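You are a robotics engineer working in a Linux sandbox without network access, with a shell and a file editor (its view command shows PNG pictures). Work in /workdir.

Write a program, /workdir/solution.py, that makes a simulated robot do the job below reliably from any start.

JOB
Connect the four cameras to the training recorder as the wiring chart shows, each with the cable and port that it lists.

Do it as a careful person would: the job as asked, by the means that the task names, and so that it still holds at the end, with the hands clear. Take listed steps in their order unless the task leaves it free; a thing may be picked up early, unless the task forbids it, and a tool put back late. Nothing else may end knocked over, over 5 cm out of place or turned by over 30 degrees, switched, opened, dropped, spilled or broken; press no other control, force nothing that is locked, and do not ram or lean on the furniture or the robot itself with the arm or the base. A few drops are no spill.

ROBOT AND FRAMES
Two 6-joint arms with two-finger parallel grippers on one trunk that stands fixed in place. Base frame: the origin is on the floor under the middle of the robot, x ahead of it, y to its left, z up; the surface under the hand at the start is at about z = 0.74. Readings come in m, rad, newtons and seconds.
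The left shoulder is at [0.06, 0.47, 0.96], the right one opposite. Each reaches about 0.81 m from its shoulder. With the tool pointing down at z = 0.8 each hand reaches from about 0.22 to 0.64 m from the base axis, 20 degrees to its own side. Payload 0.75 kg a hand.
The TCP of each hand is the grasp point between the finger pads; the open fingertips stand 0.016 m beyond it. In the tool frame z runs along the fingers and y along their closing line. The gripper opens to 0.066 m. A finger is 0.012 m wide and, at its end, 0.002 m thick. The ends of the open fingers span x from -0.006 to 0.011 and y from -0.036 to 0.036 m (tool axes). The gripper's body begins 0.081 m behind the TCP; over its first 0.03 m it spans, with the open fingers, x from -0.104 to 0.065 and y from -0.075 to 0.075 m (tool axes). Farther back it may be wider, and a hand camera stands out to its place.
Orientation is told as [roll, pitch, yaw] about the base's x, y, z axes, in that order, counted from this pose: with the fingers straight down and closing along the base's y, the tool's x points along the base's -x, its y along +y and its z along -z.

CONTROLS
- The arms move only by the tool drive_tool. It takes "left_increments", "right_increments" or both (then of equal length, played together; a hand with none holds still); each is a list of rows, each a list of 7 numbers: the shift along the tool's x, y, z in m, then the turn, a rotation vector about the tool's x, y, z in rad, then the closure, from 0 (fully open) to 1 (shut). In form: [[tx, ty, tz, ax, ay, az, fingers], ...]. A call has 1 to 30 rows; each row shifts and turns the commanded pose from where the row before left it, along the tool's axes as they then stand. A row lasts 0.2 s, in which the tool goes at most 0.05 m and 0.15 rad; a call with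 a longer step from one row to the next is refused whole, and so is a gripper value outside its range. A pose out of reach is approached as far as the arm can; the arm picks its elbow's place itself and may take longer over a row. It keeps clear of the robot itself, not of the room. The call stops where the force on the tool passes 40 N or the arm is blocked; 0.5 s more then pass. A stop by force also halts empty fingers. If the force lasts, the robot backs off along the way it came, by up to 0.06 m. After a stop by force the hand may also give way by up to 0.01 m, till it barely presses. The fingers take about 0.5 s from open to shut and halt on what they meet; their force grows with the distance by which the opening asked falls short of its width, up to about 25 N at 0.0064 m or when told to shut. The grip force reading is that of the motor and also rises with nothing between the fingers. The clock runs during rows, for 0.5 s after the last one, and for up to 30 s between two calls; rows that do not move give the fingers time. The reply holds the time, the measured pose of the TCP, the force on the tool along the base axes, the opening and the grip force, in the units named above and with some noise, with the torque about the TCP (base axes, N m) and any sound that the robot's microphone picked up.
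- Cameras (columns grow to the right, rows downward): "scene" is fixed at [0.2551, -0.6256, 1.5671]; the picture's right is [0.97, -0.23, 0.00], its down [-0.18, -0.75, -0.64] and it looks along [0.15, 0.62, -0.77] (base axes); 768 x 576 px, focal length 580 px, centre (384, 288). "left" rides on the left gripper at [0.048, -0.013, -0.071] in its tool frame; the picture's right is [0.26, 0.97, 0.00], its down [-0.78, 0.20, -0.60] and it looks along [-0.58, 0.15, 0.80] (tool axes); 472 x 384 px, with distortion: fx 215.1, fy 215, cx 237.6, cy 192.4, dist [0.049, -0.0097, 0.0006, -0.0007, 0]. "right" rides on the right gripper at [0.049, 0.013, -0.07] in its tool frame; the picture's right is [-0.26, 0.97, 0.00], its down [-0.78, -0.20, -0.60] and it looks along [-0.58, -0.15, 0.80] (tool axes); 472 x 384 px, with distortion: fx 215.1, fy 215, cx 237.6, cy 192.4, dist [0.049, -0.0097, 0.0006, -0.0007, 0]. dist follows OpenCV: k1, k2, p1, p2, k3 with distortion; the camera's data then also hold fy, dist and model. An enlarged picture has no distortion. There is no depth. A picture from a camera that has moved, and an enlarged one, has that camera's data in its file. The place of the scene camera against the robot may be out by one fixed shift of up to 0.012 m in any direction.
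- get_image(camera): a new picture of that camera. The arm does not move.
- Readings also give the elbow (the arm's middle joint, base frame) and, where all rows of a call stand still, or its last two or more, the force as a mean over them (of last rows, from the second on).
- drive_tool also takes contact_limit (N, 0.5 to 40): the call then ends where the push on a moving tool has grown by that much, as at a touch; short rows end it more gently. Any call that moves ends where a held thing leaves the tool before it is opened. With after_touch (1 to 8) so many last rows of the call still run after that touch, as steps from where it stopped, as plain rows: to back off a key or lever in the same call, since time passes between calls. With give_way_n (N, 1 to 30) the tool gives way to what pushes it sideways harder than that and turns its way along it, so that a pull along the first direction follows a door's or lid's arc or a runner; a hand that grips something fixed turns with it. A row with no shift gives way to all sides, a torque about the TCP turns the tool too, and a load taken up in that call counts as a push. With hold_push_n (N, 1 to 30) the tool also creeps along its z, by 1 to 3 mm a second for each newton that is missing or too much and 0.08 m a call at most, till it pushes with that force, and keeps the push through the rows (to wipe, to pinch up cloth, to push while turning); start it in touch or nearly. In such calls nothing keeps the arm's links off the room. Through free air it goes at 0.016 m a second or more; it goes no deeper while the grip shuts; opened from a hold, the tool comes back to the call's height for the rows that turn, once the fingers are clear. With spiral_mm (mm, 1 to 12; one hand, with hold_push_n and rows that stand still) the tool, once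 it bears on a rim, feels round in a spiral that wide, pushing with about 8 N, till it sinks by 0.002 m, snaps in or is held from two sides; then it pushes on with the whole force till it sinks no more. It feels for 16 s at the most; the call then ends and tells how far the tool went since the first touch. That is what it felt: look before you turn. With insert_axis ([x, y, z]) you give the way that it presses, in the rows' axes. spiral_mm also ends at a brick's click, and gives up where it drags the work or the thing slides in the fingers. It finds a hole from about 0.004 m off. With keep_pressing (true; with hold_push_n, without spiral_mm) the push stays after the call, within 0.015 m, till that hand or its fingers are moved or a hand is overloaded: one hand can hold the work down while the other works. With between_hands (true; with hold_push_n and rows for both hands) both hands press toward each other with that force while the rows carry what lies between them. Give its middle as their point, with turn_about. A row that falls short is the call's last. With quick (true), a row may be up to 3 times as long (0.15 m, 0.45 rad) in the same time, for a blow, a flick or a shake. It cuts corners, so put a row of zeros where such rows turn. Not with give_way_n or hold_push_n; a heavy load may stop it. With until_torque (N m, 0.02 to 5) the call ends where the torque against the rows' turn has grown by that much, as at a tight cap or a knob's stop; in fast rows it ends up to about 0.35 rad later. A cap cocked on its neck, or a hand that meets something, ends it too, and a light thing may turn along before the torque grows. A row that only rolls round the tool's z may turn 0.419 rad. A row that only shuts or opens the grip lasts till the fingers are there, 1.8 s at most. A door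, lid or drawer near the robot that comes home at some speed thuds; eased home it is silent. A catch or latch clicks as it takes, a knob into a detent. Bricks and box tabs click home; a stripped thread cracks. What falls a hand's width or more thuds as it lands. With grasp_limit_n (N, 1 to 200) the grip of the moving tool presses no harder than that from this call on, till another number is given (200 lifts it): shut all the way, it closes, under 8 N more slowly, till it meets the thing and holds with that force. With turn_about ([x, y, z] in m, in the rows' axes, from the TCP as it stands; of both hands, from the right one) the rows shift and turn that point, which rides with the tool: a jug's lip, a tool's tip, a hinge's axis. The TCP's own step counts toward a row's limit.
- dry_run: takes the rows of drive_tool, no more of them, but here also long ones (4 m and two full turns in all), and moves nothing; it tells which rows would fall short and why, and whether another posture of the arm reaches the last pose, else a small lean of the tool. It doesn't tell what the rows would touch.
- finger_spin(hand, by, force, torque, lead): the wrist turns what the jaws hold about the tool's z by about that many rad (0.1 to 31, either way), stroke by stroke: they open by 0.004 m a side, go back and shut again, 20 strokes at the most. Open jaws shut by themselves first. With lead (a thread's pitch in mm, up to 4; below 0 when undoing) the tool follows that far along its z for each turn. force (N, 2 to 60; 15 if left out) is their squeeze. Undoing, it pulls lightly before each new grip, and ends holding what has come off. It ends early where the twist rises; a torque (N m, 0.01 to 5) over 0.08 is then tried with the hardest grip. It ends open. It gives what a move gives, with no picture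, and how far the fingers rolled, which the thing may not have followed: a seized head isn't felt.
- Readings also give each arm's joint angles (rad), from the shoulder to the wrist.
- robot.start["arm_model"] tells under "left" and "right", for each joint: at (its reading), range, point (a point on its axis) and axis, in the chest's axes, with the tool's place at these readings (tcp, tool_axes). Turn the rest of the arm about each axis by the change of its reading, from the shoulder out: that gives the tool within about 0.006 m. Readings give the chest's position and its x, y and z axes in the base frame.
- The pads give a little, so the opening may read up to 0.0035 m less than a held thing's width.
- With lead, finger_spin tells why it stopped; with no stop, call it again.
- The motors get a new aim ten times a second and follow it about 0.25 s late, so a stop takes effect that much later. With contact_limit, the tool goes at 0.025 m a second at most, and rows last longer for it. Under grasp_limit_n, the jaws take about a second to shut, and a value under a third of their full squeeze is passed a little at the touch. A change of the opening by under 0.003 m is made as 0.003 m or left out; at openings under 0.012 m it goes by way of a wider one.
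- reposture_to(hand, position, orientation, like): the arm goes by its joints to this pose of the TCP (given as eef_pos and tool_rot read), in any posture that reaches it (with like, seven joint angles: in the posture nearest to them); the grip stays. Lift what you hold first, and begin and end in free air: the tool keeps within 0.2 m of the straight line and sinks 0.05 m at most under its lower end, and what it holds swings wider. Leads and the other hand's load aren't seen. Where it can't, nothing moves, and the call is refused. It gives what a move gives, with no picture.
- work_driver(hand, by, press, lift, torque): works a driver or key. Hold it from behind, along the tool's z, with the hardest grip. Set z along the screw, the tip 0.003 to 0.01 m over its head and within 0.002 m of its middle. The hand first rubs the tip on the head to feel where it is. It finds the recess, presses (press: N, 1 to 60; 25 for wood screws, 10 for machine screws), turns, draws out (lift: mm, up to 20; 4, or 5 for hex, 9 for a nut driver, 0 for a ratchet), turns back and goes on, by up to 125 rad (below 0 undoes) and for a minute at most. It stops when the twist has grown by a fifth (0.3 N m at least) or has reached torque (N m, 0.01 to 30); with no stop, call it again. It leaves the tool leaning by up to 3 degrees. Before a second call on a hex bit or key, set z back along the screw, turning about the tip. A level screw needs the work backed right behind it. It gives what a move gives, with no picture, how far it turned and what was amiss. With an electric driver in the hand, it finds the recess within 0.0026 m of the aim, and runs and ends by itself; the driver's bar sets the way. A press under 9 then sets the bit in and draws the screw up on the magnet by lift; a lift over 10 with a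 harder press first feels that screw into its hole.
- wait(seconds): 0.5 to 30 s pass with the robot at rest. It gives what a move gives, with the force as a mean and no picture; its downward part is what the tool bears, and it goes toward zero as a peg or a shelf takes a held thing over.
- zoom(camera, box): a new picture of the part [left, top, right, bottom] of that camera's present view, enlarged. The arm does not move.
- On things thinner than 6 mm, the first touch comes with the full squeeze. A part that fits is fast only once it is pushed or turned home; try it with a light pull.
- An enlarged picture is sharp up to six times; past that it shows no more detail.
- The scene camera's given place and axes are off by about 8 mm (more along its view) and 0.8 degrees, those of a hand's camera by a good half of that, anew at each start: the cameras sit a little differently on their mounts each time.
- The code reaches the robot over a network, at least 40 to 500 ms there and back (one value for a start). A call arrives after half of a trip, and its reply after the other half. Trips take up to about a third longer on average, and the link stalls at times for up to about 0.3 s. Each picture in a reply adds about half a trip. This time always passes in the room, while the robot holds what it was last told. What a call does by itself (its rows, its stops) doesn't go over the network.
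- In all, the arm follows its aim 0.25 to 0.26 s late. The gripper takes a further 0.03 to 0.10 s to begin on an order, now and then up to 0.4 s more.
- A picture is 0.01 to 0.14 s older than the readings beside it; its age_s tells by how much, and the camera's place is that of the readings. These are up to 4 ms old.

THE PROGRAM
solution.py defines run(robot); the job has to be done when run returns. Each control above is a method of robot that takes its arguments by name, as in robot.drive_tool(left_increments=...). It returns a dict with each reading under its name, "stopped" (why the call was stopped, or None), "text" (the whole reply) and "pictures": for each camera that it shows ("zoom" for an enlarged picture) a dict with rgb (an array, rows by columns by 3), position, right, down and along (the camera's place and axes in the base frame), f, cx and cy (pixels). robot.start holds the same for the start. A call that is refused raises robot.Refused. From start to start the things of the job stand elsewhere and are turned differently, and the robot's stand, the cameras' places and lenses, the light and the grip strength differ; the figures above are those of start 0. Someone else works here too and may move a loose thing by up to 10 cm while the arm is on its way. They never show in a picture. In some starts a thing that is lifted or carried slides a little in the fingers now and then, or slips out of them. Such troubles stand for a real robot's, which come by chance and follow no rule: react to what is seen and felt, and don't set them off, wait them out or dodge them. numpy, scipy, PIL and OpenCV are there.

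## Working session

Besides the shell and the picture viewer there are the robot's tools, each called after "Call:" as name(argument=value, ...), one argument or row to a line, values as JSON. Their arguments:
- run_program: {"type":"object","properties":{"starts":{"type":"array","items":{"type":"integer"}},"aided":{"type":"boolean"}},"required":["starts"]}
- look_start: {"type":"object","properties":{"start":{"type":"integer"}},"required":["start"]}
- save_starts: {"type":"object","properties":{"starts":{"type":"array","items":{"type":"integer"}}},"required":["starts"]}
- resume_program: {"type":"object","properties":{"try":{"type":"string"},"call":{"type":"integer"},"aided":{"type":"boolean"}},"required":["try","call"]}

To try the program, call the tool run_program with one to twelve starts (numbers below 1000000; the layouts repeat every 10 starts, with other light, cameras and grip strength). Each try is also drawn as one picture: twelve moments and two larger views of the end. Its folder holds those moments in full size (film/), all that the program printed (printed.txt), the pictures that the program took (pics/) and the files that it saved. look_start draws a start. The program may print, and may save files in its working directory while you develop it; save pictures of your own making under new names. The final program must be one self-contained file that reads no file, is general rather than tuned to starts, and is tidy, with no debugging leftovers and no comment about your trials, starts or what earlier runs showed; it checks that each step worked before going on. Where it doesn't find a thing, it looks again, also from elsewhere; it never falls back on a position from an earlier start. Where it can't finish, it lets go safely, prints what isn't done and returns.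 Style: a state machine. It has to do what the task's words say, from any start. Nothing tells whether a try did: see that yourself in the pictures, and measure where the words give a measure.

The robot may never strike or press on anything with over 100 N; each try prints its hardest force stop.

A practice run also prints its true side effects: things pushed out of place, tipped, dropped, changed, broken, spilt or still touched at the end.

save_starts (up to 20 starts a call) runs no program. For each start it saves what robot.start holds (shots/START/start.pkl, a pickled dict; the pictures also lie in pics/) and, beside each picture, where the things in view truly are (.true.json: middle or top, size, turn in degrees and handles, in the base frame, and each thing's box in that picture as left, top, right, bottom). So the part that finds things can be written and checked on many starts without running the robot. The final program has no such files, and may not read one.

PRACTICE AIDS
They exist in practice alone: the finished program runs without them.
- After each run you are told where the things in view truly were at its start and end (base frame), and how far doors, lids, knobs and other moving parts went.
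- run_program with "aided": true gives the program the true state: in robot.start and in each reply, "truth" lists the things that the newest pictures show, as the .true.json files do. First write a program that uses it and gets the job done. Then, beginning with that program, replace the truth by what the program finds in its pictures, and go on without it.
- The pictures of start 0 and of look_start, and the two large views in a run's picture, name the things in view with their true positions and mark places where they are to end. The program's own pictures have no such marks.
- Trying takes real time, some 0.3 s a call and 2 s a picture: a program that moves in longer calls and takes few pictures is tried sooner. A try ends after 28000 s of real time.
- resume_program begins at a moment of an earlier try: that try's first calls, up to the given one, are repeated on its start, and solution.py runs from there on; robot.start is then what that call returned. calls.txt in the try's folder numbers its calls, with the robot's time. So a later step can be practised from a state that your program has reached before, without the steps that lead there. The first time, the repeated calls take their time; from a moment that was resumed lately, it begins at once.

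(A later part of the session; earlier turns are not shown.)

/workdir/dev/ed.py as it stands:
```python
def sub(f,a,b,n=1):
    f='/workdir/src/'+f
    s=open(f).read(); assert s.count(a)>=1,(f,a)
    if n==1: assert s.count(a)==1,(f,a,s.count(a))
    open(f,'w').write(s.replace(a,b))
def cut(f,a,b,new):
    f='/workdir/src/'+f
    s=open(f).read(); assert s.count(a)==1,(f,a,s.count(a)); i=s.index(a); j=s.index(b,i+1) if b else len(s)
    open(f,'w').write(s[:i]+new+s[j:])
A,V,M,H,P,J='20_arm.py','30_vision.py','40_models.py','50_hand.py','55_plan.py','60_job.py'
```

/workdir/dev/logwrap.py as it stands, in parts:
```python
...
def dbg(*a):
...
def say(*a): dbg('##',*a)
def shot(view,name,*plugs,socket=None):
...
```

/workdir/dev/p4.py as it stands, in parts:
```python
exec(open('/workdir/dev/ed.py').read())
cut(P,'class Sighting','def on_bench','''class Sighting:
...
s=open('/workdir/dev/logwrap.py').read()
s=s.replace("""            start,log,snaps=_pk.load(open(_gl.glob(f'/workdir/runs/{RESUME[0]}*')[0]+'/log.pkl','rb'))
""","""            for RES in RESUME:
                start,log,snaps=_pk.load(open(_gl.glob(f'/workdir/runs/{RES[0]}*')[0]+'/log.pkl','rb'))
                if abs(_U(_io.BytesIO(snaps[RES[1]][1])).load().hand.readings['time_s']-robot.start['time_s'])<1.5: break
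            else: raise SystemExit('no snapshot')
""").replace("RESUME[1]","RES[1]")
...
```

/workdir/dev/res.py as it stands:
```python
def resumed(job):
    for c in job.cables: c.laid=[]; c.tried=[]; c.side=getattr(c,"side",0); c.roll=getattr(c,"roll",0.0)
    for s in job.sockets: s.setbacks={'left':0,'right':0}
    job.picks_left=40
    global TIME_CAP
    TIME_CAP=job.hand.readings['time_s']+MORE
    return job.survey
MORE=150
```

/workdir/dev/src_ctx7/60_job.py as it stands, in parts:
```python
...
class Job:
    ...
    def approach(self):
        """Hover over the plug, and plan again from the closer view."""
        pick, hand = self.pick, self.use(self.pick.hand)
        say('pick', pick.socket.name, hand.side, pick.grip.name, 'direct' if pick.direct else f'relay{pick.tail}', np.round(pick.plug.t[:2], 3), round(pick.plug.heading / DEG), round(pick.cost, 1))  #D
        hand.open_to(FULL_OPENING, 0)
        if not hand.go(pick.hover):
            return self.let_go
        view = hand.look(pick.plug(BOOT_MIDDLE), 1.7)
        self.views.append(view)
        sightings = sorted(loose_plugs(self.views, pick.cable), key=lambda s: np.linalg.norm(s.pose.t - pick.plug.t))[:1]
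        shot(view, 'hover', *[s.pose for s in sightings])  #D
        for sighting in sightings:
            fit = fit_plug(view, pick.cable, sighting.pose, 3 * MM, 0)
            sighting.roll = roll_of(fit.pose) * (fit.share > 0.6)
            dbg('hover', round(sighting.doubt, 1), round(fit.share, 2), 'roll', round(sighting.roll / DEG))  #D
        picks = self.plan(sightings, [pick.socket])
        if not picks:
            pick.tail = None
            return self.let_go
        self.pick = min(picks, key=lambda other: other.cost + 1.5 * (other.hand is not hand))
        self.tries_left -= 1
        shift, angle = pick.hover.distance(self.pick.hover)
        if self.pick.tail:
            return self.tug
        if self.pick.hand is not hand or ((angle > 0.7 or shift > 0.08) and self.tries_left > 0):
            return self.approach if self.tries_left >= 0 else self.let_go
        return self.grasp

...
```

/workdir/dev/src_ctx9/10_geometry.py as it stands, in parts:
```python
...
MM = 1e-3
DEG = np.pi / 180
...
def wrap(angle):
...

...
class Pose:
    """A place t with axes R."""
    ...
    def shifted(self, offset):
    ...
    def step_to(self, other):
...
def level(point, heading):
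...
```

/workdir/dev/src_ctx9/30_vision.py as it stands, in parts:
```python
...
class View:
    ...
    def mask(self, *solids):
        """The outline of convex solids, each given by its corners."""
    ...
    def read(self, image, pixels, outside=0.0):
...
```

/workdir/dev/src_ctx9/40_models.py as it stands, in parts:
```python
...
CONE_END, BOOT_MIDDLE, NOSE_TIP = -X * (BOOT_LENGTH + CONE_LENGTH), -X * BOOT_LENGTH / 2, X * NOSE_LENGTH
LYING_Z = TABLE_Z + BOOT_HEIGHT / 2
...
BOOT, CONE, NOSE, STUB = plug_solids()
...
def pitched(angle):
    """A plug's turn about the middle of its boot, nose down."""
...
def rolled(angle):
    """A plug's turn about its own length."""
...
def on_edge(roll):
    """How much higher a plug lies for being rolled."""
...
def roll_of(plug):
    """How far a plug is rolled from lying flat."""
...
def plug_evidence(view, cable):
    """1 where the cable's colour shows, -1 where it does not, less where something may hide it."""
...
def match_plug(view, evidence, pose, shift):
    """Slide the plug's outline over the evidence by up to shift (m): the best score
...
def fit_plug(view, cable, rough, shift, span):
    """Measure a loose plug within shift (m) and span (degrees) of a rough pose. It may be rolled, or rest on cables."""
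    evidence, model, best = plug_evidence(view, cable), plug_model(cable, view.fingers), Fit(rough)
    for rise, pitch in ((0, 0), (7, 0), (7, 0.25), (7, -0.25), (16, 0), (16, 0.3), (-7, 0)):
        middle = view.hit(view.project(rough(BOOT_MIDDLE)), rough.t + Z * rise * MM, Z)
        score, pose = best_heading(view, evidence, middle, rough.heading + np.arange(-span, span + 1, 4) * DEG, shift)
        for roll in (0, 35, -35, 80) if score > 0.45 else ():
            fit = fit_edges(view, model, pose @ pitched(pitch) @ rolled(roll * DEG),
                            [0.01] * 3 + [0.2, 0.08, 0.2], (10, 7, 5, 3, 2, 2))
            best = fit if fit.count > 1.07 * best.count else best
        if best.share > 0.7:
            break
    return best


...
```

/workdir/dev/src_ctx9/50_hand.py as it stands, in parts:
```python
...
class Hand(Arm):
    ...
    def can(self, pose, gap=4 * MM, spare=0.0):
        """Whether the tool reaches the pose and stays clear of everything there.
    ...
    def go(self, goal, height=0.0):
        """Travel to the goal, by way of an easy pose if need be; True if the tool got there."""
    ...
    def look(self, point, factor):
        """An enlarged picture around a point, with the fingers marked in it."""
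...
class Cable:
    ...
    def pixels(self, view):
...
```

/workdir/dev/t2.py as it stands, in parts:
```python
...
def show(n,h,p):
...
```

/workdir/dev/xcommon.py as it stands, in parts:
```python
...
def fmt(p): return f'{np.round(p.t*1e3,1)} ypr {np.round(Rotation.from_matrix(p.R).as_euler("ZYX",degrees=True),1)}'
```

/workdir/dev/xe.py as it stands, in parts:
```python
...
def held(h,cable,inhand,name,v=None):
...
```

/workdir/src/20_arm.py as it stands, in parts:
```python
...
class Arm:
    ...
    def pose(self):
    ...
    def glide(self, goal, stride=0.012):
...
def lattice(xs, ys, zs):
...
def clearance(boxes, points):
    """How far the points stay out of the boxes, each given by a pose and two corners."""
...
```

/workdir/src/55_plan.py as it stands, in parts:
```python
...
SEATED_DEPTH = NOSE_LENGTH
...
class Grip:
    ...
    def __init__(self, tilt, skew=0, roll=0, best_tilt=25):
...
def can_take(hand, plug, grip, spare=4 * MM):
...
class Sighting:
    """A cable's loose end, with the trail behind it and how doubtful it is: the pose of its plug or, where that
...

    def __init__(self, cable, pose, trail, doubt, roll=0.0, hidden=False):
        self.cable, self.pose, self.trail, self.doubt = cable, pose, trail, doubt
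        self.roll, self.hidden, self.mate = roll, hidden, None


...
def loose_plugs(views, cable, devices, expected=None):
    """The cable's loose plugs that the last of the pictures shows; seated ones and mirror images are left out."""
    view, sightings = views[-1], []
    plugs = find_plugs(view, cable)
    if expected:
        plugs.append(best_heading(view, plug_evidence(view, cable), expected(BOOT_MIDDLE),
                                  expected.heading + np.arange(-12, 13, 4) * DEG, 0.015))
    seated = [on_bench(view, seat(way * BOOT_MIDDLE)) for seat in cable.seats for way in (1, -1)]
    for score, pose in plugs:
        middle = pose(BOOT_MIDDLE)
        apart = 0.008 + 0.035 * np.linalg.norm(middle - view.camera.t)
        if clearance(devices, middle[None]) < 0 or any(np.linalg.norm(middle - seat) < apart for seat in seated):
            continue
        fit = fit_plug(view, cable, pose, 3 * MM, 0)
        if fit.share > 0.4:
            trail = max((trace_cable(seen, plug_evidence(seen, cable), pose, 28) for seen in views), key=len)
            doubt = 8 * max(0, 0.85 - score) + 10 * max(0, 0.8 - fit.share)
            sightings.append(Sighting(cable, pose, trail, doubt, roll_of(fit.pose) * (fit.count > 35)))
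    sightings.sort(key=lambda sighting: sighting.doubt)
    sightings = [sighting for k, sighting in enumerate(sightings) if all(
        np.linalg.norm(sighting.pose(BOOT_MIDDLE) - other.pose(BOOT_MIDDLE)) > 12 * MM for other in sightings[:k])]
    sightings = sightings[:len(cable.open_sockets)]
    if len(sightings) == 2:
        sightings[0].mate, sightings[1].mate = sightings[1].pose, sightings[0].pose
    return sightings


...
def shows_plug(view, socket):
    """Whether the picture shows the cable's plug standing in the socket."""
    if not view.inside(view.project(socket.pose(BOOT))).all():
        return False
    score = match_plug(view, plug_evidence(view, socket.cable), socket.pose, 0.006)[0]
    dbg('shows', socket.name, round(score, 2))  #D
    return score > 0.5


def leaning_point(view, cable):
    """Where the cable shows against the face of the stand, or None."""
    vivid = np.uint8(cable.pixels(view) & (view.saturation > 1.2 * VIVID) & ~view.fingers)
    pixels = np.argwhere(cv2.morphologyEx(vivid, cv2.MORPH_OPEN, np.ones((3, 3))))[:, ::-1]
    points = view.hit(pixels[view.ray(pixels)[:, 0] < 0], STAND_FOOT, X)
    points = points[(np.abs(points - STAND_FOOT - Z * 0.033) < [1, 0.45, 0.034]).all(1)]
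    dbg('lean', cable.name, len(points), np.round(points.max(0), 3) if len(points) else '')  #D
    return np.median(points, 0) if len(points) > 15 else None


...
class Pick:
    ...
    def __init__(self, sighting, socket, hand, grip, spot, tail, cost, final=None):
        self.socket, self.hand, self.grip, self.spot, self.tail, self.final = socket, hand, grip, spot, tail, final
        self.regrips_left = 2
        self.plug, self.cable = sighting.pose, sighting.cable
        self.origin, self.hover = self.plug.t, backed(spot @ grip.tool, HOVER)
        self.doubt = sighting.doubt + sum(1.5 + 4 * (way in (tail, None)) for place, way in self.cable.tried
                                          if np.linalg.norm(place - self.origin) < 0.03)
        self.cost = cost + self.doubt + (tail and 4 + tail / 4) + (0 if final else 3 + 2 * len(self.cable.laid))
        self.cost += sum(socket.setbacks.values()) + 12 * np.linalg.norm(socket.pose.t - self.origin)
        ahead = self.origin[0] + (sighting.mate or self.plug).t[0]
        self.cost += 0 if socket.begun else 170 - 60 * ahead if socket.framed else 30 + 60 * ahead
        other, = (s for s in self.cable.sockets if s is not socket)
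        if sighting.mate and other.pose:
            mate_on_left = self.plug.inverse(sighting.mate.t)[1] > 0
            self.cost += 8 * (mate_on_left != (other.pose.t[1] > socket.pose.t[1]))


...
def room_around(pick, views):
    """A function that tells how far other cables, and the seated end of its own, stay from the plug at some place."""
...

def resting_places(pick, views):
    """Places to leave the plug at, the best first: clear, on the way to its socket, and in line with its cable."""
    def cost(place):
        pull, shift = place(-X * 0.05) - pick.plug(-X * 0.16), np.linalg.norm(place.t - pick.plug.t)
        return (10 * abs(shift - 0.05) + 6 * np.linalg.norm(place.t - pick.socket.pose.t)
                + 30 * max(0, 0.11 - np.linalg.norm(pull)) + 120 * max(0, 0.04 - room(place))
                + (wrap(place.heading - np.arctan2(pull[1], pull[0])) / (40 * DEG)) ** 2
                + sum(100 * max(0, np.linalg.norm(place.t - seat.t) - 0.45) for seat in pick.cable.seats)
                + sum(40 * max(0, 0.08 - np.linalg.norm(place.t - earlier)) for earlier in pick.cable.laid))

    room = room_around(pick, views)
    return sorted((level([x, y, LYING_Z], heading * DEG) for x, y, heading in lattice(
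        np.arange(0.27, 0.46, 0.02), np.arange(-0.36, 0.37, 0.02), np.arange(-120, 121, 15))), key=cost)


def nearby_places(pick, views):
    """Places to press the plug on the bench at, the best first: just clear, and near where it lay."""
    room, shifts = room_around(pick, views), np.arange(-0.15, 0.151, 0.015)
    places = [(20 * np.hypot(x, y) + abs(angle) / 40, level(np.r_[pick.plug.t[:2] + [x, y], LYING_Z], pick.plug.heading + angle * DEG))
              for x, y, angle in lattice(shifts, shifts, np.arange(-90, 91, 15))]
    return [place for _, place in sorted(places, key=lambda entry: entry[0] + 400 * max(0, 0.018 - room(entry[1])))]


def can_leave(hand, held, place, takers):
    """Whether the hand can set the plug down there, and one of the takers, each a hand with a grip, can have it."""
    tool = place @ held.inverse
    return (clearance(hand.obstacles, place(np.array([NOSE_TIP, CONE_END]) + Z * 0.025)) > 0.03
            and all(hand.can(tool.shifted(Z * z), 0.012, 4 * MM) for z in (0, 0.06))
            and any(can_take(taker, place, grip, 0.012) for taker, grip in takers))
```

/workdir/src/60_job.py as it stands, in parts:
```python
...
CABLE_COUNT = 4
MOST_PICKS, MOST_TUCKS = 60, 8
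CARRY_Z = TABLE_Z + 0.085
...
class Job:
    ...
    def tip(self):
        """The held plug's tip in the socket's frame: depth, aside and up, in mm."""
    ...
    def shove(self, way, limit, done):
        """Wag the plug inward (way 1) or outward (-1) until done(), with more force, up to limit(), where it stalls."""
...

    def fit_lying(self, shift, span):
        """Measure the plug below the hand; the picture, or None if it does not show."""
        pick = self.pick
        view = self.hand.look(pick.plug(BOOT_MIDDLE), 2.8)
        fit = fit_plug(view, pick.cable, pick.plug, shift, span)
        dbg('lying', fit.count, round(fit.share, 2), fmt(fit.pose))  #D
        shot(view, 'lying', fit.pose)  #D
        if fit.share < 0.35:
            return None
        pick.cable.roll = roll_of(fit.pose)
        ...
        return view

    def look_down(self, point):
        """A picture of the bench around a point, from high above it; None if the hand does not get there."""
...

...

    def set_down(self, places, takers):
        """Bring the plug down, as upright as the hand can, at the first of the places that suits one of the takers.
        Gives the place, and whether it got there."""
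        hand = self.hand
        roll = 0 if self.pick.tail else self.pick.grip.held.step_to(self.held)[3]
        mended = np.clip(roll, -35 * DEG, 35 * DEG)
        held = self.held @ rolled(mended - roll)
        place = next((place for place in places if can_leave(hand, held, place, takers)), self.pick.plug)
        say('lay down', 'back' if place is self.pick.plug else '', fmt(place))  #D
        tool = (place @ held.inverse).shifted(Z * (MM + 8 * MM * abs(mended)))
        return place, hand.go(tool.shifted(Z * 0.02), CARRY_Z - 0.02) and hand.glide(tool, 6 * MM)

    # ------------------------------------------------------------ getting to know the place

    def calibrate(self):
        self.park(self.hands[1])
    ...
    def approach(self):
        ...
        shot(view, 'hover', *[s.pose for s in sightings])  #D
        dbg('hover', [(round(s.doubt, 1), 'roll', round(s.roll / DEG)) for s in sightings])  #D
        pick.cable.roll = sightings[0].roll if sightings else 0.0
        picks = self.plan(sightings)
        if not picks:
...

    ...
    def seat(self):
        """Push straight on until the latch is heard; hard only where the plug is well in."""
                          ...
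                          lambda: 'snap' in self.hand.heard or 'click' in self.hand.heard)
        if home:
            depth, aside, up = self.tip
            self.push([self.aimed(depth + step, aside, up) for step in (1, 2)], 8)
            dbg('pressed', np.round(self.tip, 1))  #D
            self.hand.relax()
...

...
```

```bash
cd /workdir && rm -rf dev/src_b045 && cp -r src dev/src_b045 && cat > /tmp/e5.py <<'E'
exec(open('/workdir/dev/ed.py').read())
# inspection
cut(P,"    score = match_plug(view, plug_evidence(view, socket.cable), socket.pose, 0.006)[0]\n","\n\ndef leaning_point",
'''    own = socket.cable.pixels(view)
    boot = view.mask(socket.pose(BOOT)) & ~view.fingers & (own | ~view.coloured)
    dbg('shows', socket.name, round(own[boot].mean(), 2), boot.sum())  #D
    return boot.sum() > 500 and own[boot].mean() > 0.6
''')
# pressing home
sub(J,'''        if home:
            depth, aside, up = self.tip
''','''        if home:
            self.shove(1, lambda: 22, lambda: self.tip[0] - self.face_depth > SEATED_DEPTH / MM - 0.8)
            depth, aside, up = self.tip
''')
# close measure at the hover
sub(M,"(16, 0), (16, 0.3), (-7, 0)):","(16, 0), (16, 0.3), (28, 0), (-7, 0)):")
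cut(J,"    def fit_lying(self, shift, span):","    def look_down(",'''    def measure_loose(self, rough, zoom, shift, span):
        """Measure the picked cable's plug near a rough pose, and note its roll. Gives the picture, the pose that
        the plug would have if it lay flat at its height, and its pitch; None if it does not show."""
        cable = self.pick.cable
        view = self.hand.look(rough(BOOT_MIDDLE), zoom)
        fit = fit_plug(view, cable, rough, shift, span)
        dbg('lying' if zoom < 3 else 'high', fit.count, round(fit.share, 2), fmt(fit.pose))  #D
        shot(view, 'lying' if zoom < 3 else 'high', fit.pose)  #D
        if fit.share < 0.35:
            return None
        cable.roll = roll_of(fit.pose)
        flat = level(fit.pose(BOOT_MIDDLE) - Z * on_edge(cable.roll), fit.pose.heading) @ Pose(-BOOT_MIDDLE)
        return view, flat, np.clip(-fit.pose.R[2, 0], -0.3, 0.3)

    def fit_lying(self, shift, span):
        """Measure the plug just below the fingers anew; the picture, or None if it does not show."""
        pick, measured = self.pick, self.measure_loose(self.pick.plug, 2.8, shift, span)
        if measured is None:
            return None
        view, flat, pitch = measured
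        pick.plug = flat @ pitched(pitch) if can_take(self.hand, flat @ pitched(pitch), pick.grip, 0) else flat
        return view

''')
sub(J,'''        pick.cable.roll = sightings[0].roll if sightings else 0.0
''','''        for sighting in sightings:
            measured = self.measure_loose(sighting.pose, 4, 5 * MM, 4)
            sighting.pose = measured[1] if measured else sighting.pose
''')
sub(J,"        dbg('hover', [(round(s.doubt, 1), 'roll', round(s.roll / DEG)) for s in sightings])  #D\n","        dbg('hover', [round(s.doubt, 1) for s in sightings])  #D\n")
sub(P,'''    def __init__(self, cable, pose, trail, doubt, roll=0.0, hidden=False):
        self.cable, self.pose, self.trail, self.doubt = cable, pose, trail, doubt
        self.roll, self.hidden, self.mate = roll, hidden, None
''','''    def __init__(self, cable, pose, trail, doubt, hidden=False):
        self.cable, self.pose, self.trail, self.doubt = cable, pose, trail, doubt
        self.hidden, self.mate = hidden, None
''')
sub(P,"Sighting(cable, pose, trail, doubt, roll_of(fit.pose) * (fit.count > 35))","Sighting(cable, pose, trail, doubt)")
# resting places
sub(P,"        self.plug, self.cable = sighting.pose, sighting.cable\n","        self.plug, self.cable, self.trail = sighting.pose, sighting.cable, [] if tail else sighting.trail\n")
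cut(P,"def resting_places(pick, views):","",'''def resting_places(pick, views):
    """Places to leave the plug at, each with its cost: best clear, on the way to its socket, and with the cable
    drawn out straight behind it. Turning the plug the wrong way round would curl the cable up."""
    def cost(place):
        pull, shift = place(-X * 0.05) - anchor, np.linalg.norm(place.t - pick.plug.t)
        curl = abs(place.heading - chord - wrap(np.arctan2(pull[1], pull[0]) - chord)) / (40 * DEG)
        return (10 * abs(shift - 0.05) + 6 * np.linalg.norm(place.t - pick.socket.pose.t)
                + 30 * max(0, 0.11 - np.linalg.norm(pull)) + 120 * max(0, 0.04 - room(place)) + curl * min(curl, 3)
                + sum(100 * max(0, np.linalg.norm(place.t - seat.t) - 0.45) for seat in pick.cable.seats)
                + sum(40 * max(0, 0.08 - np.linalg.norm(place.t - earlier)) for earlier in pick.cable.laid))

    trail = [pick.plug @ Pose(CONE_END)] + pick.trail[1:14]
    anchor, room = trail[-1](-X * 0.01 * (14 - len(trail))), room_around(pick, views)
    way = np.unwrap([pose.heading for pose in trail])[-1]
    chord = way + wrap(np.arctan2(*(pick.plug.t - anchor)[1::-1]) - way)
    places = [level([x, y, LYING_Z], heading * DEG) for x, y, heading in lattice(
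        np.arange(0.27, 0.46, 0.02), np.arange(-0.36, 0.37, 0.02), np.arange(-120, 121, 15))]
    return [(cost(place), place) for place in places]


def nearby_places(pick, views):
    """Places to press the plug on the bench at, each with its cost: best just clear, and near where it lay."""
    room, shifts = room_around(pick, views), np.arange(-0.15, 0.151, 0.015)
    places = [(20 * np.hypot(x, y) + abs(angle) / 40, level(np.r_[pick.plug.t[:2] + [x, y], LYING_Z], pick.plug.heading + angle * DEG))
              for x, y, angle in lattice(shifts, shifts, np.arange(-90, 91, 15))]
    return [(cost + 400 * max(0, 0.018 - room(place)), place) for cost, place in places]


def can_leave(hand, held, place, takers):
    """Whether the hand can set the plug down there, and one of the takers, if any are named, can have it."""
    tool = place @ held.inverse
    return (clearance(hand.obstacles, place(np.array([NOSE_TIP, CONE_END]) + Z * 0.025)) > 0.03
            and all(hand.can(tool.shifted(Z * z), 0.012, 4 * MM) for z in (0, 0.06))
            and (not takers or any(can_take(taker, place, grip, 0.012) for taker, grip in takers)))
''')
cut(J,"    def set_down(self, places, takers):","    # ------------------------------------------------------------ getting to know",'''    def set_down(self, places, takers):
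        """Bring the plug down at the best of the places, if possible rolled back toward lying flat, and where it suits
        one of the takers, each a hand with a grip. Gives the place, and whether it got there."""
        hand = self.hand
        roll = 0 if self.pick.tail else self.pick.grip.held.step_to(self.held)[3]
        flatter = np.clip(roll, -35 * DEG, 35 * DEG) - roll if abs(roll) < 35 * DEG else -roll + np.clip(roll, -35 * DEG, 35 * DEG)
        ways = sorted(((cost + 3 * abs(mended - best) + 9 * (not wanted), place, mended, wanted) for cost, place in places
                       for mended in {best, 0} for wanted in (takers, [])), key=lambda way: way[0])
        cost, place, mended, _ = next((way for way in ways if can_leave(hand, self.held @ rolled(way[2] - roll), way[1], way[3])),
                                      (0, self.pick.plug, 0, []))
        say('lay down', 'back' if place is self.pick.plug else '', fmt(place), 'cost', round(cost, 1), 'mend', round(mended / DEG), len(_))  #D
        tool = (place @ (self.held @ rolled(mended - roll)).inverse).shifted(Z * (MM + 8 * MM * abs(mended)))
        return place, hand.go(tool.shifted(Z * 0.02), CARRY_Z - 0.02) and hand.glide(tool, 6 * MM)

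''')
sub(J,"        flatter = np.clip(roll, -35 * DEG, 35 * DEG) - roll if abs(roll) < 35 * DEG else -roll + np.clip(roll, -35 * DEG, 35 * DEG)\n","        best = np.clip(roll, -35 * DEG, 35 * DEG)\n")
sub(J,"MOST_PICKS, MOST_TUCKS = 60, 8","MOST_PICKS, MOST_TUCKS = 80, 8")
E
python3 /tmp/e5.py && sed -i 's/^MORE=150/MORE=600/' dev/res.py && grep -n "\-\- survey" runs/045_start133/dbg.txt | sed -n 12,17p; cat dev/brief.py | head -30
```

```text
348:[392] -- survey t 680 cpu 57
372:[422] -- survey t 732 cpu 64
409:[464] -- survey t 815 cpu 72
443:[502] -- survey t 883 cpu 76
462:[526] -- survey t 930 cpu 80
499:[565] -- survey t 1000 cpu 87
import sys,glob,re
for d in sorted(glob.glob(f'/workdir/runs/{sys.argv[1]}*')):
    lo=int(sys.argv[2]) if len(sys.argv)>2 else 0; hi=int(sys.argv[3]) if len(sys.argv)>3 else 1e9
    print('==',d.split('/')[-1]); cur=''; 
    for l in open(d+'/dbg.txt'):
        if not l.startswith('['): continue
        n=int(l[1:l.index(']')]); t=l[l.index(']')+1:].strip()
        if not lo<=n<=hi: continue
        t=re.sub(r"the (\w)\w+ cable's (?:recorder )?(\w)\w+",lambda m:m.group(1).upper()+m.group(2),t); t=re.sub(r'\s+',' ',t).replace('[ ','[').replace(', ',',').replace('0.','.').replace('left','L').replace('right','R').replace('direct','d').replace('relay0','r')
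        if t.startswith('## pick') or t.startswith('## tug'):
            t=re.sub(r'\[[^\]]*\] ypr \[(\S+) [^\]]*\]',r'\1',t); t=re.sub(r' \S+$','',t)
            if cur: print(cur)
            cur=f'{n} '+t[3:].replace('pick ','')
        elif t.startswith('## lay'): cur+=' >'+re.sub(r'## lay down\s*(back)?\s*\[(\S+) (\S+) \S+\s*\] ypr \[(\S+) .*',r'\1(\2\3\4)',t)
        elif t.startswith('## home'): cur+=' HOME'
        elif t.startswith('## let go'): pass
        elif t.startswith('## regrip'): cur+=' RG'
        elif t.startswith('##'): cur+=' '+t[3:]
        elif t.startswith('[stopped'): cur+=' !stop'
        elif 'out of reach' in t: cur+=' !short'
        elif t.startswith('no route'): cur+=' !route'
        elif t.startswith('-- grasp'): cur+=' g'
        elif t.startswith('-- lift'): cur+=' l'
        elif t.startswith('-- enter'): cur+=' e'
        elif t.startswith('-- inspect'): cur+=' INSPECT'
        elif t.startswith('tug width'): cur+=' w'+t.split()[2]
    print(re.sub(r'( !route)+',' !route',cur))grep: warning: stray \ before -
```

```bash
cd /workdir; wc -l src/*.py; cat dev/build.sh; cat dev/res.py; cat dev/cap.py; ls runs | tail -15
```

```text
    91 src/10_geometry.py
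   238 src/20_arm.py
   146 src/30_vision.py
   344 src/40_models.py
   224 src/50_hand.py
   285 src/55_plan.py
   607 src/60_job.py
  1935 total
#!/bin/bash
# usage: build.sh [extra-files...]   (RESUME="('022_start0',120)" in the environment to resume)
cd /workdir; cat src/[1-6]*.py dev/xcommon.py "$@" dev/logwrap.py > solution.py
[ -n "$RESUME" ] && echo "RESUME=$RESUME" >> solution.py
python3 -m py_compile solution.py
python3 dev/undef.py
def resumed(job):
    for c in job.cables: c.laid=[]; c.tried=[]; c.side=getattr(c,"side",0); c.roll=getattr(c,"roll",0.0)
    for s in job.sockets: s.setbacks={'left':0,'right':0}
    job.picks_left=40
    global TIME_CAP
    TIME_CAP=job.hand.readings['time_s']+MORE
    return job.survey
MORE=600
TIME_CAP=2200
040_start128
041_start128
042_start128
043_start128
044_start128
045_start130
045_start131
045_start132
045_start133
045_start134
045_start135
045_start136
045_start137
045_start138
045_start139
```

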